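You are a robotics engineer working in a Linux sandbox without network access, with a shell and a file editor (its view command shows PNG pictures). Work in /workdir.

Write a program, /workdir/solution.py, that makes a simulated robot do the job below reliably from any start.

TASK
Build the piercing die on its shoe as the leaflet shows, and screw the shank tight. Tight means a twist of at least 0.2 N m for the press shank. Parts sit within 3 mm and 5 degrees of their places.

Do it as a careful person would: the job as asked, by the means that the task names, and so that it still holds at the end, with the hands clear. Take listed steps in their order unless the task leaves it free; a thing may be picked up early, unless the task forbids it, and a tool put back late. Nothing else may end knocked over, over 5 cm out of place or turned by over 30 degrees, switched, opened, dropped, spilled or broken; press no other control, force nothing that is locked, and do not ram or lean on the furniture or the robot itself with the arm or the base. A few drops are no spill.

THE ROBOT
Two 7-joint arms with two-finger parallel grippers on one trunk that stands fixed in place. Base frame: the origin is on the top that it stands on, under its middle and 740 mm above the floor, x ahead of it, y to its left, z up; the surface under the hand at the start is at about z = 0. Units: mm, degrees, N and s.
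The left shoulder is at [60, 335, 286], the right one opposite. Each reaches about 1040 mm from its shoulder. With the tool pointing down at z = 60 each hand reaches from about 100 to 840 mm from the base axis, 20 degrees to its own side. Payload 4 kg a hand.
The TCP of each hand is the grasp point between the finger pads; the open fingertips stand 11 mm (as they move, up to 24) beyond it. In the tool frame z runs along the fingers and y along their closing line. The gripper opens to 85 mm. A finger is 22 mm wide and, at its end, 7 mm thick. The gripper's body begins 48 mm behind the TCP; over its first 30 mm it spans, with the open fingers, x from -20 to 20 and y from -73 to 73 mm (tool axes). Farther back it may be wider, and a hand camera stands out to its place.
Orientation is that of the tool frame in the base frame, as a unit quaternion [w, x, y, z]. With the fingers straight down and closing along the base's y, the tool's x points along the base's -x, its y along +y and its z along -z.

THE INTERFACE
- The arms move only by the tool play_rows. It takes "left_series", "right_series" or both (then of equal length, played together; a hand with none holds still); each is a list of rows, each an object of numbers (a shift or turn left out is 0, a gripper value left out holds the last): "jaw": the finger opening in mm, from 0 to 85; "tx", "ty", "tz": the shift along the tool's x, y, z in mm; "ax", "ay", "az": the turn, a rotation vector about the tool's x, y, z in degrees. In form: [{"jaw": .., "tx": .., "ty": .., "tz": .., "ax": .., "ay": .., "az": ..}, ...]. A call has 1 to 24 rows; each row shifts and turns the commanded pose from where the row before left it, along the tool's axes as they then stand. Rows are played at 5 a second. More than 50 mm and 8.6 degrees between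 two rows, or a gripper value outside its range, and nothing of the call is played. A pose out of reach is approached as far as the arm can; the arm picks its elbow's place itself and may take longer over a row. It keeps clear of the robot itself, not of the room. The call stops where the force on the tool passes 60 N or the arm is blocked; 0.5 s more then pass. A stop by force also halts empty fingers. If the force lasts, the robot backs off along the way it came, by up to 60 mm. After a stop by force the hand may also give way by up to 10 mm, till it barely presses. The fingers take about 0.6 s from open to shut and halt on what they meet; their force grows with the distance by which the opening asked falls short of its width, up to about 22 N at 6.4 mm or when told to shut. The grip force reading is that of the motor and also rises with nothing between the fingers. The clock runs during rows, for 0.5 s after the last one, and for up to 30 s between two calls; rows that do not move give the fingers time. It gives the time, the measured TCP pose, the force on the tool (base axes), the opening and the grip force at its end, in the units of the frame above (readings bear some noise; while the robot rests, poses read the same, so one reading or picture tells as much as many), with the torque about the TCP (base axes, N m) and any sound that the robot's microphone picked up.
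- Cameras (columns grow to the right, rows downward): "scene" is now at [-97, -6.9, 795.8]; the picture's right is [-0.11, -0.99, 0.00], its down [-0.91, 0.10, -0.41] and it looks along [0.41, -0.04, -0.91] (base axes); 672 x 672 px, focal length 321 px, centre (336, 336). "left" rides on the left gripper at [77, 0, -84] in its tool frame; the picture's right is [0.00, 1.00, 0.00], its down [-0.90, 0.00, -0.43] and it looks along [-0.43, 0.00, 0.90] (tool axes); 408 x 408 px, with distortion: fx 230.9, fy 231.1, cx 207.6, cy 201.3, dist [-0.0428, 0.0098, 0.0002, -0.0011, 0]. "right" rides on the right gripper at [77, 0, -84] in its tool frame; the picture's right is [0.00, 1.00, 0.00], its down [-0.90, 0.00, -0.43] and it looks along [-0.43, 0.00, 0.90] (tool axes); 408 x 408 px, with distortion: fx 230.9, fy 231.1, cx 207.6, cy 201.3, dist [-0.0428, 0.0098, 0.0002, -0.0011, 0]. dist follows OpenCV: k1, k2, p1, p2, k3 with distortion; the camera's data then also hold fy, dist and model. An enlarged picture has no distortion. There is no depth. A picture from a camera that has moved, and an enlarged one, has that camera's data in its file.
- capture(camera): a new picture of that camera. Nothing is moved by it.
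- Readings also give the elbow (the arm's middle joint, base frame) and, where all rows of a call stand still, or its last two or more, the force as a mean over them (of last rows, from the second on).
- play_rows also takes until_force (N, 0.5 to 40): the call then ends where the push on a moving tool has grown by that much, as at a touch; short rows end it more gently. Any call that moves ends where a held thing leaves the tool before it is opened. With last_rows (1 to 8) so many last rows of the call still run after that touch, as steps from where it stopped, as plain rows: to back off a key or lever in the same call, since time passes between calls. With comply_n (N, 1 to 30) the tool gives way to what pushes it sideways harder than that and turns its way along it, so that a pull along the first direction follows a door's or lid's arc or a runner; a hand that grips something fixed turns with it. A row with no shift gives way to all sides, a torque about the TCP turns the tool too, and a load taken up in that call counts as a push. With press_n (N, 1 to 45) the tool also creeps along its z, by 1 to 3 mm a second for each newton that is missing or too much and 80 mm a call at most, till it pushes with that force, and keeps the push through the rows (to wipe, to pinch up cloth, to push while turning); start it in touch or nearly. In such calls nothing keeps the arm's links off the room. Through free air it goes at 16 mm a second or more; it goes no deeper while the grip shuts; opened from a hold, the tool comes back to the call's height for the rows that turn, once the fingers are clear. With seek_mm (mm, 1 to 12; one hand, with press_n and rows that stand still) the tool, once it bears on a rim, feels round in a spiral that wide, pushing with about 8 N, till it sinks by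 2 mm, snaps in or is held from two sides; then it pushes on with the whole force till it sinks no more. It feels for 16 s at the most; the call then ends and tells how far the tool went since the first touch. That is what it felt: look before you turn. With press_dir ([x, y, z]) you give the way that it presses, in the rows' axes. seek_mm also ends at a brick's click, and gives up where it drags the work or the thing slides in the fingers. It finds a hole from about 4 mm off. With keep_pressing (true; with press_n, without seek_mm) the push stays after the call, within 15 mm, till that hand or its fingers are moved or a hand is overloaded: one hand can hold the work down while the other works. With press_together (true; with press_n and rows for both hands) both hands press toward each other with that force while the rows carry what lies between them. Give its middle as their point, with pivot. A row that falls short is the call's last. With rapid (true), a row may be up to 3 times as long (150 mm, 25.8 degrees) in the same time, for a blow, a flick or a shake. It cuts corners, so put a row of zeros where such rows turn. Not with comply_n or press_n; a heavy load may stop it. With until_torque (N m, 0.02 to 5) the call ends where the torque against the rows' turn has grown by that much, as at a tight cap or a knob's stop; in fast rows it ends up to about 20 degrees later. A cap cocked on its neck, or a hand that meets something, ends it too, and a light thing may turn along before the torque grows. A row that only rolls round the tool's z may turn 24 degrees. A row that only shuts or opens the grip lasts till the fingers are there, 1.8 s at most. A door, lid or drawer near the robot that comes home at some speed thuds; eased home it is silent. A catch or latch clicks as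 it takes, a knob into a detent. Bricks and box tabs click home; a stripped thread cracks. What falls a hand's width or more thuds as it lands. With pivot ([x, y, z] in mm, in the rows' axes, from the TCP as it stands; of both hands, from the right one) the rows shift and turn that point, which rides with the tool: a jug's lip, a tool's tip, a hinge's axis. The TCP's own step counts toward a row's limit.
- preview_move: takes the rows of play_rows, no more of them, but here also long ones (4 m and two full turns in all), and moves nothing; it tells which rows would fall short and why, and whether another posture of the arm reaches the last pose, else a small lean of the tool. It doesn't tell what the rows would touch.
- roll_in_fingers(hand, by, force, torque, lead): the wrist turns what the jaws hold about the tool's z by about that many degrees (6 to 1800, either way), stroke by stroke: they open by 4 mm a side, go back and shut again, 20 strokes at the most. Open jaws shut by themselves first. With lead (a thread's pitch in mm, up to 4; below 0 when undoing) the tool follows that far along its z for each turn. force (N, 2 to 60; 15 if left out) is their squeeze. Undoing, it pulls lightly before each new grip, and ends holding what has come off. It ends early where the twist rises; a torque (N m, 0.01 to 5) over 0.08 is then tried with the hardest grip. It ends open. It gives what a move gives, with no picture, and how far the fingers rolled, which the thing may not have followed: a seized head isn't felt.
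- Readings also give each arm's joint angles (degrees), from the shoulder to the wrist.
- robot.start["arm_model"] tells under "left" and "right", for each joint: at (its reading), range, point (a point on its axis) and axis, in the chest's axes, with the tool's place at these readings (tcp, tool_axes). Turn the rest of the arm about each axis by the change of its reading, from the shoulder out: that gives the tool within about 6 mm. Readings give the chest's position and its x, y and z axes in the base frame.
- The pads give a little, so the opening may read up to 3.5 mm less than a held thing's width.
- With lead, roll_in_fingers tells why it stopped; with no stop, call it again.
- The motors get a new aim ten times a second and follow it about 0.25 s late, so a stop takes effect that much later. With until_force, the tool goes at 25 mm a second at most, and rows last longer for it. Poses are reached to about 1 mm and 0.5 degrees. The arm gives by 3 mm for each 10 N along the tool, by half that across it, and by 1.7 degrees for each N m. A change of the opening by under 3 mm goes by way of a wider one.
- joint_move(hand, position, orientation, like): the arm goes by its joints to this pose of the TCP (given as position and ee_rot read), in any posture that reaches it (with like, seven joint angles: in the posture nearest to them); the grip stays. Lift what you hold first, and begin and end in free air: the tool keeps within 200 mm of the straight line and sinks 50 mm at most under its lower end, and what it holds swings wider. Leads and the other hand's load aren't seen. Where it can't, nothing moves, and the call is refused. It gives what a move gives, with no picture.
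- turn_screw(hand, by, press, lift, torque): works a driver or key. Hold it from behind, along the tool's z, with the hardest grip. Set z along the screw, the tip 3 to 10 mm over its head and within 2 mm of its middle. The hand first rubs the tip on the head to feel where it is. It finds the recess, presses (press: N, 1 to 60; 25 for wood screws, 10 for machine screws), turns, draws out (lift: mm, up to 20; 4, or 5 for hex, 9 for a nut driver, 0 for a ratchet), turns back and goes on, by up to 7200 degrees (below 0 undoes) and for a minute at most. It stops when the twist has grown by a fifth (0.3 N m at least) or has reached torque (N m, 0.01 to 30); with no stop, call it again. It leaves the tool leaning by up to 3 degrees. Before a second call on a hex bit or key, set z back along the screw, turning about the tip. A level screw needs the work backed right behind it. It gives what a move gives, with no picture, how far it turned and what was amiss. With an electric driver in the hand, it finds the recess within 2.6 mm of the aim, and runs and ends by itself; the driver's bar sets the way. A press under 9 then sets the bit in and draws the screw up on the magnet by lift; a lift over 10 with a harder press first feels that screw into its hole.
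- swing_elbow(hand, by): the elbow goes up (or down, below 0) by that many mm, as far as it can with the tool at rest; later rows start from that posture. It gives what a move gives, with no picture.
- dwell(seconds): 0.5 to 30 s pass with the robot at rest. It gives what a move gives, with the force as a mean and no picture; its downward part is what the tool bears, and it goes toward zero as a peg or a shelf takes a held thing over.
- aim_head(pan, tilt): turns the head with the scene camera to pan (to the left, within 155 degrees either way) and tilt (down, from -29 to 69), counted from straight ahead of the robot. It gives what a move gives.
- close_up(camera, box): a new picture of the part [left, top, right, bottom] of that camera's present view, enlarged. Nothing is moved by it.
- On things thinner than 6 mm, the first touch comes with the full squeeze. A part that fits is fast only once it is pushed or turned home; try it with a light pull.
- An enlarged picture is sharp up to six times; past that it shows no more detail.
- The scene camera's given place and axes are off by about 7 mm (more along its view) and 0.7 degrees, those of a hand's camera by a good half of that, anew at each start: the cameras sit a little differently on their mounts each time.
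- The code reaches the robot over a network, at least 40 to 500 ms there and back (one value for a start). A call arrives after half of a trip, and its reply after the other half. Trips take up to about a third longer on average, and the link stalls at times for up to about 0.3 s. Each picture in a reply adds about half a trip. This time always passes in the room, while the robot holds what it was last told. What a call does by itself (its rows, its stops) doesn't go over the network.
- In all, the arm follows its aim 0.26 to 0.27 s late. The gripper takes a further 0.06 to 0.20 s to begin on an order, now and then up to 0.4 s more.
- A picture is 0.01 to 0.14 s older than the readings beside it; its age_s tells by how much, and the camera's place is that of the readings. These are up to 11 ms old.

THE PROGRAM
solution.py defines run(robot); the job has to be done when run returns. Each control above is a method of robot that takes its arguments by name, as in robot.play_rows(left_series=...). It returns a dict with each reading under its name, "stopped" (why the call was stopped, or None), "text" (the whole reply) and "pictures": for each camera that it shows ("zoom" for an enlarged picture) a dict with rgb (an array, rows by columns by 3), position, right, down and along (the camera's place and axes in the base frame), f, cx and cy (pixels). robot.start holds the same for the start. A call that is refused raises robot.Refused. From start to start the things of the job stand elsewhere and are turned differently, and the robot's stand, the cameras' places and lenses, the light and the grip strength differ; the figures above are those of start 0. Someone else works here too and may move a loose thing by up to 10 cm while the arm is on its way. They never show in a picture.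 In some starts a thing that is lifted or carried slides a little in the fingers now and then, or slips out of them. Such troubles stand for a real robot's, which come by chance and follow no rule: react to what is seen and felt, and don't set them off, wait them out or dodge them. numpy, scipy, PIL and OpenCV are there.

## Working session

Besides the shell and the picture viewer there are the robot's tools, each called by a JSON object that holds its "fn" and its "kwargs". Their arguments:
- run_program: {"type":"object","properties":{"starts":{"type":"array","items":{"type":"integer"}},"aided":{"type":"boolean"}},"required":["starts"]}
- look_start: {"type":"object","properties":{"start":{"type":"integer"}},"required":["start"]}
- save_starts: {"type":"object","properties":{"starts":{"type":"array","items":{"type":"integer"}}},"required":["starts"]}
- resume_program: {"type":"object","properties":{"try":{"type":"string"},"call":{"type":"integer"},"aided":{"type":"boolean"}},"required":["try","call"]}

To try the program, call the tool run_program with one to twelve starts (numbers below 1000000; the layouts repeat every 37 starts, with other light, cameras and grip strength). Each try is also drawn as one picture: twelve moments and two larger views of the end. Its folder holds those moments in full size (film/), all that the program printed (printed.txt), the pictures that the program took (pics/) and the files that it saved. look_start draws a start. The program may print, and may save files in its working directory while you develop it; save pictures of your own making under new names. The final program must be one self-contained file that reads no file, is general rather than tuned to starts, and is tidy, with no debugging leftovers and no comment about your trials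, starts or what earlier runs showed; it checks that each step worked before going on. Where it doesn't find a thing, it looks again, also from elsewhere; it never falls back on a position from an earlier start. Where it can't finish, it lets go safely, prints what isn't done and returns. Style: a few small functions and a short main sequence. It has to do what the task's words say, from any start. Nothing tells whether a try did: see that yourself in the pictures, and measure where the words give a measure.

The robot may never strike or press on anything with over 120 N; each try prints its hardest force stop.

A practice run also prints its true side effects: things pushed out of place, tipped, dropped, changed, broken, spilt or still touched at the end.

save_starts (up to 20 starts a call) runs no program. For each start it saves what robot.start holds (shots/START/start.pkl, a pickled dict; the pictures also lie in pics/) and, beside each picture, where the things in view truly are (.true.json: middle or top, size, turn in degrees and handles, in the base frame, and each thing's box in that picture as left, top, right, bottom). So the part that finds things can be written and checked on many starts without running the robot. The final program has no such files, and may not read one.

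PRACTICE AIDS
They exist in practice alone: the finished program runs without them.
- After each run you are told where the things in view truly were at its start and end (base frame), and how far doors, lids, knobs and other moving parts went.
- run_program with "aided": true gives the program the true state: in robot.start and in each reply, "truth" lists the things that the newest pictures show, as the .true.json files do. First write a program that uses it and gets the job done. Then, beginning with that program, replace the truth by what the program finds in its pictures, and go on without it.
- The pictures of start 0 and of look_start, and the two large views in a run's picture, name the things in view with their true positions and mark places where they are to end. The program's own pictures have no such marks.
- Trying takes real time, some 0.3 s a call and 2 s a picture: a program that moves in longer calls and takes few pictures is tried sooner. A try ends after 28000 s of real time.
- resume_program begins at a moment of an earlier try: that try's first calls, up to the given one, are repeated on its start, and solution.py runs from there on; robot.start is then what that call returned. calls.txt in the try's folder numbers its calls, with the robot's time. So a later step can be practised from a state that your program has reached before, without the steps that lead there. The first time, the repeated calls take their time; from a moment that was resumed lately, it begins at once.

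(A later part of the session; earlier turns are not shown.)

```bash
cd /workdir; cat dev/p1_model.py
```

```text
"""Build the piercing die on its shoe and screw the press shank tight.

The head camera maps the bench, and the hand cameras are calibrated on the shoe. Each part is
then measured from close by, gripped, measured again in the fingers and eased into its seat.
Poses are 4 x 4 matrices in the base frame; lengths are in mm and angles in degrees.
"""
import re
from contextlib import suppress
from dataclasses import dataclass, replace
from functools import cache, cached_property
from itertools import product

import cv2
import numpy as np
from scipy import ndimage
from scipy.optimize import least_squares
from scipy.spatial.transform import Rotation


class Trouble(Exception):
    """A step did not work."""


# ---------------------------------------------------------------- poses

def shift(x=0.0, y=0.0, z=0.0):
    pose = np.eye(4)
    pose[:3, 3] = x, y, z
    return pose


def turn(x=0.0, y=0.0, z=0.0):
    pose = np.eye(4)
    pose[:3, :3] = Rotation.from_rotvec([x, y, z], degrees=True).as_matrix()
    return pose


def nudge(six):
    return shift(*six[:3]) @ turn(*six[3:6])


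def apply(pose, points):
    """Points carried by a pose, or by each pose of a stack."""
    return points @ np.swapaxes(pose[..., :3, :3], -1, -2) + pose[..., None, :3, 3]


def rotvec(pose):
    return Rotation.from_matrix(pose[:3, :3]).as_rotvec(degrees=True)


def apart(a, b):
    return np.linalg.norm(a[:3, 3] - b[:3, 3])


inv = np.linalg.inv
DOWN = turn(y=180)


# ---------------------------------------------------------------- the things of the job

@dataclass(eq=False)
class Kind:
    """A shape that stands on its origin, z up. Its sections are (bottom, top, radius) if it is
    round, else (bottom, top, length, width); rings are the circles (x, z, radius) that show."""
    name: str
    colour: str
    sections: tuple
    rings: tuple = ()
    grip: float = 0.0       # height of the middle of the grip
    pinch: float = 0.0      # how far the fingertips reach below that
    width: float = 0.0      # opening of the jaws on it
    weight: float = 0.5     # in N
    count: int = 1          # how many of them there are
    lean: float = 50.0      # most that the tool may lean when it seats the part
    sunk: float = 0.0       # how much of its height is out of the fingers' reach once it is seated
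    lying: tuple = ()       # if it has fallen over: the height of its origin, its slope, its grip and spare grips

    @property
    def round(self):
        return len(self.sections[0]) == 3

    @property
    def height(self):
        return self.sections[-1][1]

    @property
    def on_its_side(self):
        return shift(z=self.lying[0]) @ turn(y=90 - self.lying[1])


def bores(z, *pairs):
    return tuple({(side * x, z, r) for x, r in pairs for side in (1, -1)})


SHOE = Kind("shoe", "grey", ((0, 25, 216.4, 110.2),), bores(25, (78, 8.6), (20, 7.4)))
LEAFLET = Kind("leaflet", "light", ((0, 1, 421, 304),))
RACK = Kind("pillar holder", "light", ((0, 33, 180, 70),))
CUP = Kind("shank holder", "light", ((0, 33, 60, 60),), bores(33, (0, 5.5)))
BLOCK = Kind("die block", "dark", ((0, 16, 104, 48),), bores(16, (20, 10.65), (42, 4.85)), 9.5, 6.5, 48, 5.2)
STRIPPER = Kind("stripper bridge", "red", ((0, 14, 104, 48),), bores(14, (20, 6.25), (42, 4.85)), 9, 6, 48, 1.7)
PUNCH_PLATE = Kind("punch plate", "light", ((0, 16, 196, 54),),
                   bores(16, (78, 8.85), (20, 5.7), (0, 5.7)), 9.5, 6.5, 54, 4)
TOP_PLATE = Kind("top plate", "green", ((0, 16, 196, 54),), bores(16, (78, 8.85), (0, 6.15)), 9.5, 6.5, 54, 4)
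BUTTON = Kind("die button", "brass", ((0, 16, 10),), ((0, 16, 9), (0, 16, 5.33), (0, 1, 9.8)),
              11, 5, 20, count=2, lean=10, sunk=16, lying=(10, 0, 11, 3, 15))
PILLAR = Kind("guide pillar", "grey", ((0, 20, 8), (20, 25, 13.5), (25, 118, 8), (118, 122, 5.35)),
              ((0, 122, 5.35), (0, 118, 8), (0, 25, 13.3), (0, 25, 8)),
              105, 12, 16, 2.1, 2, lying=(15, -3.4, 80, 50, 106))
SPRING = Kind("die spring", "blue", ((0, 50, 13),), ((0, 50, 13), (0, 50, 8.75), (0, 0, 13)),
              37, 11, 27, count=2, sunk=29, lying=(13, 0, 34, 14))
PUNCH = Kind("round punch", "dark", ((0, 47, 4.9), (47, 57, 7.4)), ((0, 56.2, 7.4), (0, 47, 7.4), (0, 0.5, 4.8)),
             52, 11, 15, count=2, sunk=47, lying=(4.9, 3, 53, 26, 8))
SHANK = Kind("press shank", "grey", ((0, 26, 4.3), (26, 38, 14.3), (38, 68, 12.4)),
             ((0, 68, 11.4), (0, 51.5, 12.4), (0, 1, 4)), 56, 11, 25, 1.7, lying=(14.9, -2, 57, 50))
BLUNT = (RACK, CUP)         # of their rounded edges, only the outermost show
LOOSE = (RACK, CUP, TOP_PLATE, STRIPPER, PUNCH_PLATE, BLOCK, SPRING, BUTTON, PILLAR, SHANK, PUNCH)

PILLAR_IN_RACK = 13         # height of a pillar's foot in its holder
LEAFLET_LEAN = 60           # slope of the leaflet's face
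WALL = 335                  # the bench ends at a wall this far behind the shoe's middle


@dataclass(eq=False)
class Thing:
    kind: Kind
    pose: np.ndarray
    seated: bool = False


def upright(pose):
    return pose[2, 2] > 0.7


def solid(pose, bottom, top, *size):
    """An upright box or cylinder: its frame, its half sizes and its radius."""
    half = (0, 0, size[0]) if len(size) == 1 else (size[0] / 2, size[1] / 2, 0)
    return pose @ shift(z=(bottom + top) / 2), np.array([*half[:2], (top - bottom) / 2]), half[2]


def solids_of(thing):
    pose = thing.pose
    solids = [solid(pose, *section) for section in thing.kind.sections]
    if thing.kind is SHOE:
        solids += [solid(pose @ shift(x), 25, 54, 4) for x in (42, -42)]
        solids.append(solid(pose, 0, 24, 280, 30))
    if thing.kind is LEAFLET:
        solids += [solid(pose, -12, 0, 421, 304), solid(pose @ shift(y=-45), -90, 0, 420, 200)]
    return solids


def distance(points, solids, horizon=125.0):
    """Signed distance from each point to the nearest of the solids, up to the horizon."""
    rows = np.ascontiguousarray(points.reshape(-1, 3).T, np.float32)
    low, high = rows.min(1, initial=1e4), rows.max(1, initial=-1e4)
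    nearest = np.full(rows.shape[1], horizon, np.float32)
    for frame, half, radius in solids:
        extent = np.abs(frame[:3, :3]) @ half + radius + horizon
        if (frame[:3, 3] + extent > low).all() and (frame[:3, 3] - extent < high).all():
            axes = frame[:3, :3].T.astype(np.float32)
            x, y, z = np.abs(axes @ rows - np.float32(axes @ frame[:3, 3:])) - np.float32(half[:, None])
            nearest = np.minimum(nearest, beyond(beyond(x, y) - np.float32(radius), z))
    return nearest.reshape(points.shape[:-1])


def beyond(a, b):
    """Signed distance from a corner, for points that are a and b outside its two faces."""
    return np.sqrt(np.maximum(a, 0) ** 2 + np.maximum(b, 0) ** 2) + np.minimum(np.maximum(a, b), 0)


def clearance(poses, balls, solids):
    """Least gap to the solids of balls (x, y, z, radius) that ride on each of the poses."""
    return (distance(apply(poses, balls[:, :3]), solids) - balls[:, 3]).min(-1)


def balls_of(kind, pose):
    """Balls that stand for a part at a pose."""
    balls = []
    for bottom, top, *size in kind.sections:
        if kind.round:
            balls += [(0, 0, z, size[0]) for z in np.linspace(bottom + 4, top - 4, int((top - bottom) / 15) + 2)]
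        else:
            balls += [(x, y, top / 2, 9) for x in np.linspace(-1, 1, 11) * (size[0] / 2 - 7)
                      for y in np.linspace(-1, 1, 3) * (size[1] / 2 - 7)]
    balls = np.array(balls, float)
    return np.c_[apply(pose, balls[:, :3]), balls[:, 3]]


# ---------------------------------------------------------------- the robot's own shape and joints

UPPER_ARM, FOREARM, WRIST, LINK = 420.8, 314.3, 309.5, 50
LIMITS = np.array([165, 115, 165, 139, 165, 110, 160])
SWIVELS = (0, 20, -20, 45, -45)
MOMENT = 33.5               # N m that the shoulder lifts with ease
TRUNK = [solid(shift(), 0, 90, 56), solid(shift(-25), 88, 108, 192, 52), solid(shift(-10), 0, 900, 24),
         solid(shift(-70), 730, 900, 160, 130)]
BASES = [solid(shift(60, side * 335), 0, 335, 60) for side in (1, -1)]      # with the room that the robot leaves them
BENCH = [solid(shift(), -200, 0, 5000, 5000)]
LOW_AIR = [solid(shift(), -200, 108, 5000, 5000)]      # where there may be things that were not seen


def fingertip(jaw):
    """How far the fingertips stand beyond the TCP."""
    return float(np.interp(jaw, [0, 25, 40, 54, 70, 85], [24, 23.9, 22.7, 20.4, 16.3, 10.8]))


def gripper_balls(jaw):
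    tip, gap = fingertip(jaw), jaw / 2
    half = [(x, y, tip - back, 0) for x in (-11, 0, 11) for back in (0, 12, 24)
            for y in (gap, gap + 8 + back / 6)]
    half += [(x, gap + 12, tip - 42, 11) for x in (-5, 5)]
    half += [(0, gap / 2 + 30, tip / 2 - 50, 17), (0, gap / 4 + 43, -65, 18), (0, 22, -68, 21), (55, 28, -160, 28)]
    middle = [(77, 0, -98, 24), (50, 0, -125, 24)] + [(0, 0, z, 52) for z in range(-100, -311, -42)]
    return np.array(half + [(x, -y, z, r) for x, y, z, r in half] + middle, float)


def finger_solids(tool, jaw):
    """What hides the hand camera's view."""
    tip, gap = fingertip(jaw), jaw / 2
    solids = [solid(tool, -140, -50, 50, 150)]
    for side in (1, -1):
        solids.append(solid(tool @ shift(y=side * (gap + 5)), tip - 40, tip + 1, 24, 12))
        solids.append(solid(tool @ shift(y=side * (gap + 24)), -60, tip - 33, 40, 50))
    return solids


def spin(order, angles):
    return Rotation.from_euler(order, angles, degrees=True).as_matrix()


def forward(shoulder, joints):
    """Tool poses, and points along the arm, for rows of joint angles."""
    upper = spin("ZY", joints[:, :2])
    fore = upper @ spin("ZY", joints[:, 2:4])
    tools = np.tile(np.eye(4), (len(joints), 1, 1))
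    tools[:, :3, :3] = fore @ spin("ZYZ", joints[:, 4:]) * [-1, -1, 1]
    elbow = shoulder + UPPER_ARM * upper[:, :, 2]
    wrist = elbow + FOREARM * fore[:, :, 2]
    tools[:, :3, 3] = wrist + WRIST * tools[:, :3, 2]
    links = [shoulder + t * (elbow - shoulder) for t in np.linspace(0.3, 1, 6)]
    links += [elbow + t * (wrist - elbow) for t in np.linspace(0.2, 1, 5)]
    return tools, np.stack(links, 1)


def inverse(shoulder, tools, swivel):
    """Joint angles for tool poses with the third joint at swivel, and whether they are usable."""
    reach = tools[:, :3, 3] - WRIST * tools[:, :3, 2] - shoulder
    span, level = np.linalg.norm(reach, axis=1), np.hypot(reach[:, 0], reach[:, 1])
    bend = np.arccos(((span ** 2 - UPPER_ARM ** 2 - FOREARM ** 2) / (2 * UPPER_ARM * FOREARM)).clip(-1, 1))
    out = FOREARM * np.sin(bend)
    aside = np.arcsin((out * np.sin(np.radians(swivel)) / level).clip(-1, 1))
    pitch = (np.arctan2(level * np.cos(aside), reach[:, 2])
             - np.arctan2(out * np.cos(np.radians(swivel)), UPPER_ARM + FOREARM * np.cos(bend)))
    arm = np.degrees(np.c_[np.arctan2(reach[:, 1], reach[:, 0]) - aside, pitch, 0 * bend + np.radians(swivel), bend])
    rest = np.swapaxes(spin("ZY", arm[:, :2]) @ spin("ZY", arm[:, 2:]), 1, 2) @ tools[:, :3, :3] * [-1, -1, 1]
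    flip = np.where(rest[:, 0, 2] < 0, -1, 1)
    joints = np.c_[arm, np.degrees(np.c_[np.arctan2(flip * rest[:, 1, 2], flip * rest[:, 0, 2]),
                                         flip * np.arccos(rest[:, 2, 2].clip(-1, 1)),
                                         np.arctan2(flip * rest[:, 2, 1], -flip * rest[:, 2, 0])])]
    return joints, (np.abs(joints) < LIMITS).all(1) & (joints[:, 3] > 20) & (np.abs(aside) < 1.1)
```

```bash
cd /workdir; cat dev/p2_plan.py
```

```text
# ---------------------------------------------------------------- planning

CARRY = 160                 # height of a part's foot while it is carried
LEVER = 80                  # N mm that a part gripped off its middle may put on the pads
PARKED = np.array([0, -30, 0, 85, 0, 100, 0], float)


class Scene:
    """What is known to stand on the bench."""

    def __init__(self):
        self.things, self.bench = [], None
        self.gone = []          # things that turned out not to be where they were thought to be

    def forget(self, thing):
        self.things.remove(thing)
        self.gone.append(thing)

    def all(self, kind):
        return [thing for thing in self.things if thing.kind is kind]

    def loose(self, kind):
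        return [thing for thing in self.all(kind) if not thing.seated]

    def lacks(self, kind):
        return len(self.all(kind)) < kind.count

    def fills(self, seat):
        return any(thing.seated and thing.pose is seat for thing in self.things)

    @property
    def shoe(self):
        return self.all(SHOE)[0].pose

    def solids(self, but=None):
        return [each for thing in self.things if thing is not but for each in solids_of(thing)]

    def room(self):
        """The leaflet, with a margin round its sheet, and the wall behind it."""
        leaflet = self.all(LEAFLET)[0]
        side = np.sign((inv(self.shoe) @ leaflet.pose)[1, 3])
        wall = solid(self.shoe @ shift(y=side * (WALL + 500)), 0, 2000, 5000, 1000)
        return solids_of(leaflet) + [solid(leaflet.pose, -12, 4, 430, 312), wall]


def points_on(box, step, margin=0):
    """A grid of points over the top of a box, at z = 0."""
    frame, (x, y, _), _ = box
    grid = np.mgrid[margin - x:x - margin:step, margin - y:y - margin:step, 0:1].reshape(3, -1).T
    return apply(frame, grid) * [1, 1, 0]


def heading(pose):
    """Where a thing points on the bench: its length, or its top if it lies on its side."""
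    axis = pose[:3, 0] if upright(pose) else pose[:3, 2]
    return np.degrees(np.arctan2(axis[1], axis[0]))


def spins(kind, pose):
    """The turns about its own axis that make no difference to a part."""
    return range(0, 360, 15 if kind.round and upright(pose) else 180)


def width_of(kind, grip):
    """The opening of the jaws on a part that has this pose in the tool frame."""
    if abs(grip[1, 2]) > 0.7:
        return kind.height
    by_the_shaft = kind is PUNCH and (inv(grip) @ shift(z=20))[2, 3] < 37
    return 2 * kind.sections[0][2] if by_the_shaft else kind.width


def grasps(thing, lean, offset, lengthwise):
    """Tool poses that hold a part off its usual grip by so much, leaning about the jaws' closing line."""
    kind, width, tools = thing.kind, thing.kind.height if lengthwise else thing.kind.width, []
    middle = thing.pose @ (shift(offset, 0, kind.grip) if upright(thing.pose) else shift(z=kind.lying[2] + offset))
    floor = thing.pose[2, 3] - (0 if upright(thing.pose) else kind.lying[0])
    tip = [-np.clip(lean / 5, -8, 8), 0, fingertip(width)]
    for angle in spins(kind, thing.pose):
        tool = turn(z=heading(thing.pose) + angle + 90 * lengthwise) @ DOWN @ turn(y=lean)
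        tool[:3, 3] = middle[:3, 3] - [0, 0, kind.pinch] - tool[:3, :3] @ tip
        tool[2, 3] += max(0, floor + 2.2 - lowest_finger(tool, width))
        tools.append(tool)
    return np.array(tools)


def lowest_finger(tool, jaw):
    return apply(tool, np.array([[x, 0, fingertip(jaw)] for x in (-11, 11)]))[:, 2].min()


def is_seat(goal):
    return goal[2, 3] > 0 and upright(goal)


def releases(kind, goal, grip):
    """Tool poses at which a part, held with this grip, is let go at its goal."""
    tools = np.array([goal @ turn(z=angle) @ inv(grip) for angle in (spins(kind, goal) if upright(goal) else [0])])
    short = (goal[2, 3] + kind.sunk) * is_seat(goal) + 1.8 - lowest_finger(tools[0], width_of(kind, grip))
    return shift(z=max(0, short)) @ tools


def raised(tools, rise, slant=0):
    """Tool poses raised by so much: straight up or, with a slant of 1, drawn back along their lean."""
    high = tools.copy()
    high[..., :3, 3] += rise * ([0, 0, 1] - slant * tools[..., :3, 2] * [1, 1, 0])
    return high


@dataclass
class Option:
    """A tool pose, with the pose and the posture in which the arm hovers over it."""
    cost: float = np.inf
    tool: np.ndarray = None
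    hover: np.ndarray = None
    joints: np.ndarray = None
    jaw: float = 0.0
    slant: float = 0.0


class Reach:
    """What one arm can get to without touching anything."""

    def __init__(self, side, scene):
        self.side, self.scene = side, scene
        self.shoulder = np.array([60, side * 332, 286], float)
        self.joints = PARKED * 1
        self.other_arm = [BASES[side > 0], solid(shift(60, -side * 335), 230, 650, 66),
                          solid(shift(55, -side * 335), 480, 900, 560, 160)]
        self.let_downs = []         # poses that the arm did not get to

    def room(self):
        return self.scene.room() + TRUNK + self.other_arm

    def costs(self, tools, rise, load=0.0, slant=0):
        """For each pose the cost of going up from it by rise, and the posture up there."""
        best, joints = np.full(len(tools), np.inf), np.zeros((len(tools), 7))
        for swivel in SWIVELS:
            low, fine = inverse(self.shoulder, tools, swivel)
            high, fine_too = inverse(self.shoulder, raised(tools, rise, slant), swivel)
            use = np.flatnonzero(fine & fine_too & (np.abs(high - low).max(1) < 60))
            if not len(use):
                continue
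            both = np.stack([low[use], high[use]])
            links = forward(self.shoulder, both.reshape(-1, 7))[1]
            gap = distance(links, self.room() + BENCH).min(1).reshape(2, -1).min(0) - LINK
            cramped = (15 - (LIMITS - np.abs(both))).clip(0).sum(2) + (35 - both[..., 3]).clip(0)
            cramped += 2 * (15 - np.abs(both[..., 5])).clip(0)
            levers = np.stack([links[:len(use), 5], links[:len(use), -1], tools[use, :3, 3]], -1)
            moment = np.linalg.norm(((levers - self.shoulder[:, None]) @ [19, 21, 12 + load])[:, :2], axis=1) / 1000
            behind_trunk = (links[:len(use), -1, :2] * [1, self.side] < 0).all(1)
            cost = (abs(swivel) / 20 + cramped.max(0) / 12 + (60 - gap).clip(0) / 15 + 5 * (moment - MOMENT).clip(0)
                    + 12 * behind_trunk + np.abs(high[use] - self.joints).max(1) / 200)
            better = (gap > 15) & (cost < best[use])
            best[use[better]], joints[use[better]] = cost[better], high[use[better]]
        for pose in self.let_downs:
            off = np.abs(tools - pose)
            best += 7 * (off[:, :3, :3].max((1, 2)) < 0.3) * (off[:, :2, 3].max(1) < 30 + slant * 100)
        return best, joints

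    def option(self, tools, jaws, rise, part=None, slant=0):
        """The best of these tool poses, for jaws that open and shut there, round the part if any."""
        cost, joints = self.costs(tools, rise, part.kind.weight if part else 0, slant) if len(tools) else ([], [])
        use = np.flatnonzero(np.isfinite(cost))
        if not len(use):
            return Option()
        balls = np.vstack([gripper_balls(jaw) for jaw in jaws])
        others = self.scene.solids(but=part) + self.room() + BASES
        own = clearance(tools[use], gripper_balls(max(jaws)), solids_of(part) if part else [])
        way = np.array([raised(tools[use], z, slant) for z in (10, rise / 4, rise / 2, rise)])
        gap = clearance(way, balls, others).min(0)
        if part:
            load = way @ inv(tools[use]) @ part.pose
            gap = np.minimum(gap, clearance(load, balls_of(part.kind, np.eye(4)), TRUNK[1:]).min(0))
        free = (clearance(tools[use], balls, others + BENCH) > 1.2) & (gap > 3) & (own > 2)
        cost = np.where(free, cost[use] + (18 - gap).clip(0) / 3, np.inf)
        best = np.argmin(cost)
        tool = tools[use[best]]
        return Option(cost[best], tool, raised(tool, rise, slant), joints[use[best]], max(jaws), slant)

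    def pick(self, part, goal, lean, offset=0, lengthwise=False, height=CARRY, spare=18, slant=0):
        """The best grip with this lean that does not leave the tool leaning too much at the goal."""
        tools = grasps(part, lean, offset, lengthwise)
        width, most = width_of(part.kind, inv(tools[0]) @ part.pose), 4 + (part.kind.lean if is_seat(goal) else 50)
        tools = tools[-(goal @ inv(part.pose) @ tools)[:, 2, 2] > np.cos(np.radians(most))]
        return self.option(tools, (width, min(85, width + spare)), max(50, height - part.pose[2, 3]), part, slant)

    def place(self, part, grip, goal):
        away, part.pose = part.pose, shift(z=-1000)
        width = width_of(part.kind, grip)
        option = self.option(releases(part.kind, goal, grip), (width, width + 10), CARRY - goal[2, 3])
        part.pose = away
        return option

    def vantage(self, point, back, roll=None):
        """A pose that far back from a point, from which the hand camera sees it; and the wrist's roll there."""
        tools = np.array([shift(*point) @ turn(z=angle) @ DOWN @ turn(y=lean) @ shift(z=-back)
                          for angle in range(0, 360, 15) for lean in (0, 15, -15, 30, 45)])
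        cost, joints = self.costs(tools, 0)
        cost += 40 * (1 + tools[:, 2, 2]) + (0 if roll is None else np.abs(joints[:, 6] - roll) / 10)
        cost[clearance(tools, gripper_balls(85), self.room() + BASES + self.scene.solids() + LOW_AIR) < 35] = np.inf
        best = np.argmin(cost)
        return Option(cost[best], tools[best], tools[best], joints[best])


@dataclass
class Plan:
    """An arm takes a part at a pick, and carries it to a goal or drags it there along a way."""
    cost: float = np.inf
    arm: Reach = None
    part: Thing = None
    pick: Option = None
    goal: np.ndarray = None
    way: np.ndarray = None


def ways_to_grip(part, goal):
    """Cost, lean, offset, whether lengthwise, height of the lift, spare opening and slant; plainest first.
    A lean below zero turns the camera toward the bench. Spare grips only serve to get a part into the open."""
    kind, holds = part.kind, [(0, 0, False)]
    if not kind.round:
        holds += [(abs(offset) / 6, offset, False) for offset in min(22, LEVER / kind.weight) * np.array([1, -1])]
    elif not upright(part.pose) and not upright(goal):
        holds += [(5, grip - kind.lying[2], False) for grip in kind.lying[3:]]
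        holds += [(5, kind.height / 2 - kind.lying[2], True)] * (kind.height < 70)
    lifts = [(0, CARRY, 18, 0), (6, 90, 11, 0)] + [(5, CARRY, 18, 1)] * (kind is not PILLAR)
    return sorted((abs(lean) / 7 + max(0, -20 - lean) / 8 + hold[0] + lift[0], lean, *hold[1:], *lift[1:])
                  for lean, hold, lift in product(range(-50, 51, 10), holds, lifts))


def plan(arms, part, goal, limit=np.inf):
    """The arm and the pick that take a part to a goal at the least cost."""
    best = Plan(limit)
    for base, *way in ways_to_grip(part, goal):
        for rank, arm in enumerate(arms):
            cost = base + 1.5 * rank
            if cost >= best.cost:
                continue
            pick = arm.pick(part, goal, *way)
            cost += pick.cost
            if cost < best.cost:
                cost += arm.place(part, inv(pick.tool) @ part.pose, goal).cost
            if cost < best.cost:
                best = Plan(cost, arm, part, pick, goal)
    return best if best.arm else Plan()


def plan_from(pose, arms, part, seat, limit):
    """The plan that there would be if the part stood at that pose."""
    here, part.pose = part.pose, pose
    best = plan(arms, part, seat, limit)
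    part.pose = here
    return best


def free_spots(scene, part):
    """Poses on the bench with room round them; one that has fallen over may stay on its side."""
    kind = part.kind
    rests = [turn(z=angle) for angle in ((0,) if kind.round else (0, 60, 120))]
    if not upright(part.pose):
        rests = rests if kind.height < 2 * kind.width else []
        rests += [turn(z=angle) @ kind.on_its_side for angle in range(0, 360, 90)]
    spots = np.array([shift(*point) @ rest for point in points_on(scene.bench, 70, 100) for rest in rests])
    room = clearance(spots, balls_of(kind, np.eye(4)), scene.solids(but=part) + scene.room() + TRUNK + BASES)
    worth = room.clip(max=70) - np.array([apart(spot, shift(450)) / 8 - 40 * upright(spot) for spot in spots])
    return [spots[i] for i in np.argsort(-worth)[:60] if room[i] > 25]


def plan_halfway(arms, part, seat, limit):
    """How a part can be set down at a spot from where it can be taken to its seat; a button that
    is still on its side there has to be stood up first."""
    if plan(arms, part, part.pose, limit).arm:
        for spot in free_spots(arms[0].scene, part):
            then = shift(*spot[:2, 3]) if part.kind is BUTTON and not upright(spot) else seat
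            onward = plan_from(spot, arms, part, then, 8 if upright(spot) else 20)
            best = plan(arms, part, spot, limit) if onward.arm else Plan()
            if best.arm:
                return best
    return Plan()


def trail(part, hitch, way, drawbar):
    """The poses through which a flat part goes when it is drawn along at a point of its length:
    it swings in like a trailer whose wheels are that far behind."""
    tail, poses = hitch - np.sign(hitch) * drawbar, [part.pose]
    for _ in range(16):
        front, back = apply(poses[-1], np.array([[hitch, 0, 0], [tail, 0, 0]]))
        x, y, _ = (front + way / 16 - back) * np.sign(hitch)
        poses.append(shift(*front + way / 16) @ turn(z=np.degrees(np.arctan2(y, x))) @ shift(-hitch))
    return np.array(poses)


def drags(arms, part):
    """The drags that bring a flat part toward the open bench in front of the shoe, and touch nothing."""
    scene = arms[0].scene
    others, balls = scene.solids(but=part) + scene.room() + TRUNK + BASES, balls_of(part.kind, np.eye(4))
    front = shift(*(2 * scene.shoe - scene.all(LEAFLET)[0].pose)[:2, 3])
    for side, length, angle in product((1, -1), (50, 100, 150), range(0, 360, 30)):
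        hitch, way = side * (part.kind.sections[0][2] / 2 - 20), length * turn(z=angle)[:3, 0]
        trails = np.array([trail(part, hitch, way, drawbar) for drawbar in (110, 170, 280)])
        gaps, end = clearance(trails, balls, others).min(0), trails[1, -1]
        gain = apart(part.pose, front) - apart(end, front)
        if gaps.min() > min(12, gaps[0] - 1) and gain > -55:
            touch = plan_touch(arms, part, (part.pose @ shift(hitch, 0, part.kind.height))[:3, 3], way)
            if touch.arm:
                yield replace(touch, goal=end, cost=touch.cost + (150 - gain) / 8 + max(0, 30 - gaps[-1]) / 3)


def plan_drag(arms, part, seat, limit):
    """How closed fingertips can draw a flat part to where it can be gripped or, with no limit, just nearer."""
    for best in () if part.kind.round else sorted(drags(arms, part), key=lambda drag: drag.cost)[:16]:
        if limit == np.inf or plan_from(best.goal, arms, part, seat, limit - 5).arm:
            return best
    return Plan()


def plan_touch(arms, part, spot, way):
    """How closed fingertips can be set on a spot of a part and moved along a way from there."""
    best = Plan()
    for lean, arm in product((0, 20, 35, 45, 52, 58), arms):
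        x, y, _ = spot - arm.shoulder
        tools = np.array([turn(z=np.degrees(np.arctan2(y, x)) + angle + 90 + side * 90) @ DOWN @ turn(y=side * lean)
                          @ shift(side * 11 * np.sign(lean), 0, -24)
                          for side in (1, -1) for angle in (0, 25, -25, 70, -70, 120, -120)])
        tools = shift(*spot + [0, 0, 3]) @ tools
        tools = tools[np.isfinite(arm.costs(shift(*way) @ tools, 80)[0])]
        sweep = np.array([shift(*share * way - [0, 0, 10]) @ tools for share in np.linspace(0, 1, 6)])
        gaps = clearance(sweep, gripper_balls(0), arm.scene.solids(but=part) + arm.room()).min(0)
        option = arm.option(tools[gaps > 18], (0,), 90)
        if option.cost + lean / 10 < best.cost:
            best = Plan(option.cost + lean / 10, arm, part, option, way=way)
    return best


def decide(arms, parts, seat):
    """The plan that takes one of these parts to the seat, or else nearer to it."""
    means = ((plan, 22), (plan_halfway, 22), (plan_drag, 22), (plan, 30), (plan_halfway, 30),
             (plan_drag, np.inf), (plan, np.inf), (plan_halfway, np.inf))
    for (planner, limit), part in product(means, parts):
        best = planner(arms, part, seat, limit)
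        if best.arm:
            return best
    for part in parts:
        arms[0].scene.forget(part)      # so that it is looked for anew
    raise Trouble(f"no hand can get at the {parts[0].kind.name}")
```

```bash
cd /workdir; cat dev/p3_hand.py dev/p4_camera.py; cat dev/e10.py; cat dev/e9.py
```

```text
# ---------------------------------------------------------------- moving

class Hand(Reach):
    """One arm with its gripper and its camera."""

    def __init__(self, robot, name, scene):
        super().__init__(1 if name == "left" else -1, scene)
        self.robot, self.name = robot, name
        self.signs = np.array([-1, 1, 1, 1, 1, 1, 1] if name == "left" else [1, 1, -1, 1, -1, 1, -1])
        self.part = self.grip = None        # what it holds, and that part's pose in the tool frame
        self.shaky = False                  # whether the part may have turned in the fingers
        self.dice = np.random.default_rng(0)
        self.read(robot.start)
        self.camera = Camera(robot, name)
        self.mount = inv(self.pose) @ self.camera.lens.given

    def read(self, reply):
        w, x, y, z = reply[f"{self.name}_ee_rot"]
        self.pose = shift(*reply[f"{self.name}_position"])
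        self.pose[:3, :3] = Rotation.from_quat([x, y, z, w]).as_matrix()
        self.joints = self.signs * reply[f"{self.name}_joint angles"]
        self.opening = reply[f"{self.name}_opening"]
        if self.part and self.opening < width_of(self.part.kind, self.grip) - 7:
            lost, self.part = self.part, None
            lost.pose = self.pose @ self.grip
            self.scene.forget(lost)
            self.jaws(lost.kind.width)
            raise Trouble(f"the {lost.kind.name} slipped out of the fingers")
        return reply

    def play(self, rows, **options):
        return self.read(self.robot.play_rows(**{f"{self.name}_series": rows}, **options))

    def look(self, kind, pose, margin):
        """An enlarged picture of the hand camera that takes in a thing, with a margin round it."""
        fingers = finger_solids(self.pose, self.opening)
        return self.camera.close_up(self.pose @ self.mount, corners(kind, pose, margin), fingers)

    def jaws(self, opening):
        self.play([{"jaw": float(np.clip(opening, 0, 85))}])

    def glide(self, goal, step=40, gain=1.0, **options):
        """Go straight to a pose; tell whether the hand got there without a stop."""
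        move = inv(self.pose) @ goal
        way, twist = gain * move[:3, 3], gain * rotvec(move)
        count = int(max(np.linalg.norm(way) / step, np.linalg.norm(twist) / 6)) + 1
        steps = [[*way @ turn(*twist * i / count)[:3, :3], *twist] for i in range(count)]
        rows = [{key: float(value / count) for key, value in zip(("tx", "ty", "tz", "ax", "ay", "az"), each)}
                for each in steps]
        return not any(self.play(rows[i:i + 24], **options)["stopped"] for i in range(0, count, 24))

    def go(self, goal, step=40, **options):
        for _ in range(2):
            if not self.glide(goal, step, **options):
                break
            if apart(self.pose, goal) > 3:
                self.play([{}] * 3)         # far out, the arm takes longer to follow
            if apart(self.pose, goal) < 8:
                return
        self.let_downs.append(goal)
        raise Trouble(f"the {self.name} hand was held up on its way")

    def lift(self, by, step=20, **options):
        return self.glide(shift(z=by) @ self.pose, step, **options)

    def settle(self, goal):
        """Take out what is left of the way to a pose close by."""
        for _ in range(3):
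            if apart(self.pose, goal) < 0.35 and np.linalg.norm(rotvec(inv(self.pose) @ goal)) < 0.3:
                return
            self.glide(goal, gain=0.7)

    def rise(self, height):
        """Go straight up till the fingertips and what they hold are at least that high."""
        balls = self.balls()
        lowest = (apply(self.pose, balls[:, :3])[:, 2] - balls[:, 3]).min()
        if lowest < height - 3:
            self.lift(height - lowest, 40)

    def balls(self):
        balls = gripper_balls(self.opening)
        return np.vstack([balls, balls_of(self.part.kind, self.grip)]) if self.part else balls

    def gaps(self, path, solids):
        """How far arm, gripper and load keep from the solids at each posture of a path."""
        tools, links = forward(self.shoulder, path)
        return np.minimum(clearance(tools, self.balls(), solids + BASES), distance(links, solids).min(1) - LINK)

    def route(self, goal, solids, detour):
        """Postures that lead to the goal with room to spare, if there are any. Ever wider detours
        are drawn at random, on which the arm turns ever more folded."""
        line = np.linspace(self.joints, goal, 4)
        folded = np.array([[end[0], *PARKED[1:6], end[6]] for end in line[::3]])
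        for spread in np.linspace(detour, 7, 500) ** 2:
            stops = line.copy()
            stops[1:3] += (folded - line[1:3]) * np.clip(self.dice.uniform(-0.3, 1) * spread / 20, 0, 1)
            stops[1:3] += spread * (self.dice.normal(size=7) + self.dice.normal(size=(2, 7)) / 2) / 2
            stops[1:3] = stops[1:3].clip(-LIMITS, LIMITS)
            path = np.vstack([np.linspace(a, b, 16)[:-1] for a, b in zip(stops, stops[1:])] + [goal])
            gaps = self.gaps(path, solids + LOW_AIR)
            walked = np.r_[0, np.abs(np.diff(path, axis=0))[:, :6].max(1).cumsum()]
            need = np.minimum(gaps[0] - 4 + walked / 2, gaps[-1] - 4 + (walked[-1] - walked) / 2).clip(max=30)
            if (gaps >= need).all():
                return [stop for a, b in zip(stops, stops[1:]) for stop in self.split(a, b)] if spread \
                    else self.split(self.joints, goal)
        return []

    def split(self, start, end):
        """A move of the joints, cut into pieces over which the tool goes nearly straight."""
        spots = forward(self.shoulder, np.linspace(start, end, 9))[0][:, :3, 3]
        bulge = np.linalg.norm(spots - np.linspace(spots[0], spots[-1], 9), axis=1).max()
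        if bulge < 110 and spots[:, 2].min() > spots[[0, -1], 2].min() - 25:
            return [end]
        return self.split(start, (start + end) / 2) + self.split((start + end) / 2, end)

    def travel(self, joints, pose=None, solids=None):
        """Go by the joints to a posture, and there to the exact pose if one is given."""
        solids = solids or self.room() + self.scene.solids(but=self.part)
        pose = forward(self.shoulder, joints[None])[0][0] if pose is None else pose
        for detour in (0, 0, 1.5, 2, 2.5, 3, 3.5, 4):
            stops = self.route(joints, solids, detour)
            if not stops:
                break
            poses = [*forward(self.shoulder, np.array(stops))[0][:-1], pose]
            with suppress(self.robot.Refused):
                if all(self.swing(stop, at) for stop, at in zip(stops, poses)):
                    return
        self.let_downs.append(pose)
        raise Trouble(f"the {self.name} arm finds no free way")

    def swing(self, joints, pose):
        x, y, z, w = Rotation.from_matrix(pose[:3, :3]).as_quat()
        reply = self.read(self.robot.joint_move(
            hand=self.name, position=pose[:3, 3].tolist(), orientation=[float(w), float(x), float(y), float(z)],
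            like=(self.signs * joints).tolist()))
        if reply["stopped"]:
            raise Trouble(f"the {self.name} arm was stopped: {reply['stopped']}")
        return np.abs(self.joints - joints).max() < 30

    def park(self, solids=None):
        if np.abs(self.joints - PARKED).max() > 15:
            self.travel(PARKED, solids=solids)


# ---------------------------------------------------------------- pictures

def pose_of(picture):
    pose = shift(*picture["position"])
    pose[:3, :3] = Rotation.from_matrix(np.array([picture[k] for k in ("right", "down", "along")]).T).as_matrix()
    return pose


class View:
    """A picture with the lens and the pose of its camera; fix takes the given pose to the true one."""

    def __init__(self, picture, fix, blinds=()):
        self.rgb, self.blinds = np.asarray(picture["rgb"], np.uint8), list(blinds)
        self.given = pose_of(picture)
        self.pose = self.given @ fix
        self.focal = np.array([picture["f"], picture.get("fy", picture["f"])])
        self.centre = np.array([picture["cx"], picture["cy"]]) - 0.5
        self.bend = np.array(picture.get("dist", np.zeros(5)))
        self.blurred = {}

    def project(self, points, pose=None):
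        pose = self.pose if pose is None else pose
        ahead = (points - pose[:3, 3]) @ pose[:3, :3]
        flat = ahead[..., :2] / np.maximum(ahead[..., 2:], 1)
        if self.bend.any():
            (k1, k2, p1, p2, k3), (x, y) = self.bend, np.moveaxis(flat.clip(-1.5, 1.5), -1, 0)
            r2 = x * x + y * y
            gain = 1 + r2 * (k1 + r2 * (k2 + r2 * k3))
            flat = np.stack((x * gain + 2 * p1 * x * y + p2 * (r2 + 2 * x * x),
                             y * gain + 2 * p2 * x * y + p1 * (r2 + 2 * y * y)), -1)
        return flat * self.focal + self.centre

    def shows(self, pixels):
        return ((pixels > 3) & (pixels < np.array(self.rgb.shape[1::-1]) - 4)).all(-1)

    def scale(self, point):
        """Pixels to the millimetre at a point."""
        return self.focal[0] / max(50, (point - self.pose[:3, 3]) @ self.pose[:3, 2])

    @cached_property
    def colours(self):
        """For each colour, how well the picture fits it, from 0 to 1, at half its size."""
        red, green, blue = np.log(cv2.pyrDown(self.rgb) + np.float32(6)).transpose(2, 0, 1)
        warm, yellow = red - green, green - blue
        bench = (np.abs(warm - 0.3) < 0.17) & (np.abs(yellow - 0.42) < 0.22)
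        if bench.mean() > 0.05:     # take out the colour cast, which the bench gives away
            warm, yellow = warm - np.median(warm[bench]) + 0.26, yellow - np.median(yellow[bench]) + 0.37
        ruddy = ramp(warm - yellow, 0.15, 0.4) * ramp(warm, 0.25, 0.45)
        wood = ramp(warm + yellow, 0.3, 0.5) * ramp(yellow - warm, 0.6, 0.4)
        wood *= ramp(warm, 0.1, 0.2) * ramp(warm, 0.65, 0.5) * (1 - ruddy)
        light = green - (np.median(green[wood > 0.5]) if wood.mean() > 0.05 else np.median(green))
        plain = ramp(np.abs(warm + yellow - 0.05), 0.55, 0.35) * ramp(np.abs(warm), 0.35, 0.2)
        brass = np.maximum(ramp(yellow - warm, 0.3, 0.6) * ramp(warm, 0, 0.1), ramp(red, 5.5, 5.55))    # or its glare
        return {"wood": wood, "red": ruddy, "green": ramp(warm, -0.2, -0.4) * ramp(yellow, 0, 0.15),
                "blue": ramp(yellow, -0.25, -0.45), "brass": brass, "dark": plain * ramp(light, 0.1, -0.2),
                "grey": plain * ramp(light, -0.9, -0.6), "light": plain * ramp(light, -0.3, 0)}

    def shade(self, colour, points, blur=0):
        """How much of a colour shows at each of the points, or within so many pixels of it."""
        image = cv2.GaussianBlur(self.colours[colour], (0, 0), blur / 2) if blur else self.colours[colour]
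        return sample(image, self.project(points) / 2)

    @cached_property
    def edges(self):
        """Thin lines along the picture's edges, as vectors at twice the angle of their normals."""
        dx, dy = (cv2.Sobel(cv2.GaussianBlur(self.rgb, (0, 0), 1), cv2.CV_16S, *order) for order in ((1, 0), (0, 1)))
        doubled = np.zeros(dx.shape[:2], np.complex64)
        for channel in range(3):
            doubled += (dx[..., channel] + np.complex64(1j) * dy[..., channel]) ** 2
        strength = np.abs(doubled) ** 0.5 + 1e-3
        grain = 6 + 2 * float(np.percentile(strength[::3, ::3], 35))
        doubled *= cv2.Canny(dx, dy, 0.5 * grain, 0.8 * grain, L2gradient=True) > 0
        doubled *= ramp(strength, 0.5 * grain, 2.5 * grain) / strength ** 2
        return doubled[..., None].view(np.float32)

    def agreement(self, pixels, normals, slack):
        """How well each row of pixels lies on edges with these normals, give or take slack pixels."""
        slack = 1.2 * 1.5 ** round(max(0, np.log(slack / 1.2) / np.log(1.5)))
        if slack not in self.blurred:
            self.blurred[slack] = cv2.GaussianBlur(self.edges, (0, 0), slack)
        seen, (x, y) = sample(self.blurred[slack], pixels) * slack * 2.5, np.moveaxis(normals, -1, 0)
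        return (seen[..., 0] * (x * x - y * y) + seen[..., 1] * 2 * x * y).clip(-0.5, 1).mean(-1)

    def offsets(self, pixels, normals, reach):
        """How far along its normal the strongest edge lies from each pixel, and how far to trust that."""
        steps = np.arange(-reach - 2, reach + 2.1, 0.5)
        profiles = sample(self.rgb, pixels[:, None] + steps[:, None] * normals[:, None])
        slopes = np.linalg.norm(ndimage.gaussian_filter1d(profiles, 1.6, axis=1, order=1), axis=2)
        peaks = (slopes >= np.roll(slopes, 1, 1)) & (slopes > np.roll(slopes, -1, 1)) & (np.abs(steps) <= reach)
        best = np.argmax(peaks * slopes * np.exp(-(steps / reach) ** 2), 1).clip(1, len(steps) - 2)
        rows = np.arange(len(best))
        before, top, after = (slopes[rows, best + i] for i in (-1, 0, 1))
        fine = (before - after) / np.minimum(before - 2 * top + after, -1e-6) / 4
        return steps[best] + fine.clip(-0.5, 0.5), peaks[rows, best] * ramp(top, 0.6, 2.5)


def ramp(values, none, full):
    return np.clip((values - none) / (full - none), 0, 1).astype(np.float32)


def sample(image, pixels):
    """The values of an image between its pixels."""
    rows = np.float32(pixels).reshape(1, -1, 2)
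    values = [cv2.remap(image, rows[:, i:i + 30000], None, cv2.INTER_LINEAR) for i in range(0, rows.shape[1], 30000)]
    return np.float32(np.hstack(values) if values else []).reshape(pixels.shape[:-1] + image.shape[2:])


class Camera:
    def __init__(self, robot, name):
        self.robot, self.name, self.fix = robot, name, np.eye(4)
        self.lens = View(robot.start["pictures"][name], self.fix)

    def enlarged(self, left, top, size, blinds=()):
        box = [int(left), int(top), int(left) + int(size), int(top) + int(size)]
        return View(self.robot.close_up(camera=self.name, box=box)["pictures"]["zoom"], self.fix, blinds)

    def mosaic(self):
        """The whole picture, and its middle again, pieced together from enlarged ones."""
        whole, strips = View(self.robot.capture(camera=self.name)["pictures"][self.name], self.fix), []
        size = len(whole.rgb) // 4
        lefts = [size // 2 + column * size for column in range(3)]
        for y in (size, 2 * size):
            tiles = [self.enlarged(x, y, size) for x in lefts]
            for x, tile in zip(lefts, tiles):
                gain = whole.rgb[y:y + size, x:x + size].mean() / tile.rgb.mean()
                tile.rgb = cv2.convertScaleAbs(tile.rgb, alpha=gain)
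            tiles[0].rgb = np.hstack([tile.rgb for tile in tiles])
            strips.append(tiles[0])
        strips[0].rgb = np.vstack([strip.rgb for strip in strips])
        return whole, strips[0]

    def close_up(self, given, points, blinds=()):
        """An enlarged picture that takes in these points, when the camera's given pose is that."""
        full = len(self.lens.rgb)
        pixels = self.lens.project(points, given @ self.fix).clip(0, full)
        size = np.clip(np.ptp(pixels, axis=0).max() + 4, full / 6, full)
        left, top = ((pixels.min(0) + pixels.max(0) - size) / 2).clip(0, full - size)
        return self.enlarged(left, top, size, blinds)


def corners(kind, pose, margin):
    """Corners of a box round a thing."""
    size = np.max([(2 * s[2],) * 2 if kind.round else s[2:] for s in kind.sections], 0) / 2 + margin
    return apply(pose, np.array([(x * size[0], y * size[1], z) for x in (1, -1) for y in (1, -1)
                                 for z in (-margin / 2, kind.height + margin / 2)]))


# ---- practice experiment: lay round parts on their side, then let the job recover them
_DONE = set(); _grasp0 = grasp
def grasp(hand, part, pick):
    kind = part.kind; was = part.pose
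    if not upright(was): P('   lying grip: width', width_of(kind, inv(pick.tool) @ was), 'at %.0f' % (inv(was) @ pick.tool @ shift(z=20))[2, 3], 'call', _R.n)
    _grasp0(hand, part, pick)
    if not upright(was): _HEM.pop(kind, None); P('   opening', hand.opening)
    if kind.lying and kind not in _DONE and upright(part.pose):
        _DONE.add(kind); dice = np.random.default_rng(int(abs(pick.tool[0, 3])))
        for spot in free_spots(hand.scene, part)[dice.integers(0, 12):]:
            middle = shift(*spot[:3, 3]) @ shift(z=kind.height * 0.45 + (30 if kind is BUTTON else 16))
            tools = np.array([middle @ turn(z=a) @ turn(y=l) @ shift(z=-kind.height / 2) @ inv(hand.grip) for a in range(0, 360, 30) for l in ((-62, 62) if kind is BUTTON else (-48, 48))])
            tools = tools[tools[:, 2, 2] < -0.42]
            o = hand.option(tools, (kind.width, kind.width + 14), 150, None)
            if o.cost < 25:
                hand.travel(o.joints, o.hover); hand.go(o.tool); hand.part = None; hand.jaws(kind.width + 14); _R.dwell(seconds=3); hand.lift(60)
                hand.look(kind, spot, 100); part.pose = o.tool @ hand.grip; hand.scene.forget(part)
                _HEM[kind] = (part.pose, kind is not PILLAR and dice.random() < 0.65)
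                raise Trouble(f"INJECTED: the {kind.name} slipped")

_W0 = ways_to_grip; _HEM = {}
def ways_to_grip(part, goal):
    ways = _W0(part, goal)
    if not upright(part.pose) and part.kind in _HEM and apart(part.pose, _HEM[part.kind][0]) < 130:
        ways = [w for w in ways if (w[3] if _HEM[part.kind][1] else (w[2] != 0 and not w[3]))]
    return ways


# ---- practice experiment: lay round parts on their side, then let the job recover them
_DONE = set(); _grasp0 = grasp
def grasp(hand, part, pick):
    _grasp0(hand, part, pick); kind = part.kind
    if kind.lying and kind not in _DONE and upright(part.pose):
        _DONE.add(kind); dice = np.random.default_rng(int(abs(pick.tool[0, 3])))
        for spot in free_spots(hand.scene, part)[dice.integers(0, 12):]:
            middle = shift(*spot[:3, 3]) @ shift(z=kind.height * 0.45 + (30 if kind is BUTTON else 16))
            tools = np.array([middle @ turn(z=a) @ turn(y=l) @ shift(z=-kind.height / 2) @ inv(hand.grip) for a in range(0, 360, 30) for l in ((-62, 62) if kind is BUTTON else (-48, 48))])
            tools = tools[tools[:, 2, 2] < -0.42]
            o = hand.option(tools, (kind.width, kind.width + 14), 150, None)
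            if o.cost < 25:
                hand.travel(o.joints, o.hover); hand.go(o.tool); hand.part = None; hand.jaws(kind.width + 14); _R.dwell(seconds=3); hand.lift(60)
                hand.look(kind, spot, 100); part.pose = o.tool @ hand.grip; hand.scene.forget(part)
                raise Trouble(f"INJECTED: the {kind.name} slipped")
```

```bash
cd /workdir; ls -t /tmp/*.py | head -20; for f in $(ls -t /tmp/*.py | head -3); do echo "== $f"; cat $f | head -60; done; ls -d runs/*028* 2>/dev/null || ls | head
```

```text
/tmp/f3.py
/tmp/g6.py
/tmp/g5.py
/tmp/g4.py
/tmp/g3.py
/tmp/g2.py
/tmp/final_a.py
/tmp/f2.py
/tmp/g1.py
/tmp/v2.py
/tmp/v1.py
/tmp/s2.py
/tmp/s1.py
/tmp/f1.py
/tmp/p1.py
/tmp/t2.py
/tmp/t1.py
/tmp/l4.py
/tmp/l2.py
/tmp/l3.py
== /tmp/f3.py
src=open('/tmp/f2.py').read(); exec(src[:src.index("exec(src[src.index(\"if sys")])
go=lambda h,j,out,what: setattr(h,'joints',j*1)
rng=np.random.default_rng(int(sys.argv[1])); bad=0
for _ in range(int(sys.argv[2])):
    while True:
        n=rng.integers(20); sc=scene_of(n); i=rng.choice([1,4,6,9,12]); kind,x,z,d=STEPS[i]
        if not sc.all(kind): continue
        for k,x2,z2,_ in STEPS[:i]:
            if sc.loose(k): p=sc.loose(k)[0]; p.pose=sc.shoe@shift(x2,0,z2); p.seated=True
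        part=sc.loose(kind)[0]; c=part.pose[:3,3]*[1,1,0]; ok=False; B=balls_of(kind,np.eye(4))
        for _ in range(300):
            part.pose=shift(*c)@shift(*rng.normal(size=2)*110)@turn(z=rng.uniform(0,360))@kind.on_its_side
            e=clearance(part.pose[None],B,sc.solids(but=part)+sc.room()+TRUNK+[solid(shift(60,s*335),0,300,46) for s in(1,-1)])[0]
            ok=0<e<20 and distance(part.pose[:3,3][None]-[0,0,100],[sc.bench])[0]<-50 and (inv(sc.all(LEAFLET)[0].pose)@part.pose)[2,3]>-40
            if ok: break
        if ok: break
    near=min([t for t in sc.things if t is not part],key=lambda t:clearance(part.pose[None],B,solids_of(t))[0]); near=near.kind.name if clearance(part.pose[None],B,solids_of(near))[0]<e+1 else 'robot'
    at=part.pose.copy(); t0=time.time(); o,b=solve(sc,[H(1,sc),H(-1,sc)],kind,sc.shoe@shift(x,0,z),[part]); bad+=not b
    if not b or len(sys.argv)>3: print(n,kind.name,at[:2,3].round(),round(heading(at)),near,'gap %.0f'%e,o,'%.0fs'%(time.time()-t0),flush=True)
print('bad',bad)
== /tmp/g6.py
src=open('/tmp/f1.py').read(); exec(src[:src.index('def solve')])
import glob,os,pickle
if not os.path.exists('/tmp/lf.pkl'):
    D=[]
    for d in sorted(glob.glob('/workdir/runs/0[12][3-9]_start*')):
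        d=os.path.basename(d)
        if d<'015' or not os.path.exists(f'/workdir/runs/{d}/log.pkl'): continue
        L=[e for e in load(d) if e[2]]; E=[e for e in L if e[2]['pictures'] and e[3] and e[3]['tag']=='find'][:1]
        if E and 'bench' in E[0][3]: D.append((d,pic(E[0][2]),E[0][3]['fix'],{n:p for n,p,s in E[0][3]['things']}['shoe']))
    pickle.dump(D,open('/tmp/lf.pkl','wb'))
C=np.array([(x,y,0) for x in(-210,210) for y in(-148,148)],float); E=[]; t0=time.time()
if len(sys.argv)>1: exec(open(sys.argv[1]).read())
for d,p,fix,shoe in pickle.load(open('/tmp/lf.pkl','rb')):
    tl=scene_of(int(d[9:])%37).all(LEAFLET)[0].pose; w=View(p,fix); new=leaflet_in(w,shoe); R=tl@turn(x=-LEAFLET_LEAN)
    e=((apply(new,C)-apply(tl,C))@R[:3,:3]); E.append(np.abs(e).max(0))
    a=lambda q: float(w.agreement(*traced(w,*outline(w,LEAFLET,q)),1))
    if np.abs(e).max()>8: print(d,e.mean(0),'true off',(inv(shoe)@tl)[:2,3],'%.2f vs true %.2f'%(a(new),a(tl)),len(outline(w,LEAFLET,tl)[0]))
print(np.percentile(E,[50,90,100],axis=0),(time.time()-t0)/48)
== /tmp/g5.py
src=open('/tmp/f1.py').read(); exec(src[:src.index('def solve')])
import glob,os
V=[]
for d in sorted(glob.glob('/workdir/runs/02[3-6]_start*')):
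    d=os.path.basename(d); L=[e for e in load(d) if e[2]]; E=[e for e in L if e[2]['pictures'] and e[3] and e[3]['tag']=='find'][:1]; tag=E[0][3]
    tl=scene_of(int(d[9:])%37).all(LEAFLET)[0].pose; V.append((View(pic(E[0][2]),tag['fix']),tl@shift(y=-148.5)@turn(x=-LEAFLET_LEAN)))
def sc(a,b):
    P=np.linspace(a,b,30); t=(np.array(b)-a)/np.linalg.norm(np.array(b,float)-a)/5
    return np.mean([w.agreement(*traced(w,apply(f,P),apply(f,P+t)),1) for w,f in V])
for name,Y,Z in (('foot',range(-9,13,3),range(-3,16,3)),('top',range(130,170,4),range(250,280,4))):
    print(name,list(Y))
    for z in Z: print(z,np.array([100*sc((-200,y,z),(200,y,z)) for y in Y]).round())
for lean in (58,60,62,64):
  c,s=np.cos(np.radians(lean)),np.sin(np.radians(lean))
  print('side',lean,[round(50*float(sum(sc((k*x,10*c,3+10*s),(k*x,290*c,3+290*s)) for k in(1,-1)))) for x in range(200,220,3)])
runs/028_start28
runs/028_start29
runs/028_start47
runs/028_start50
```

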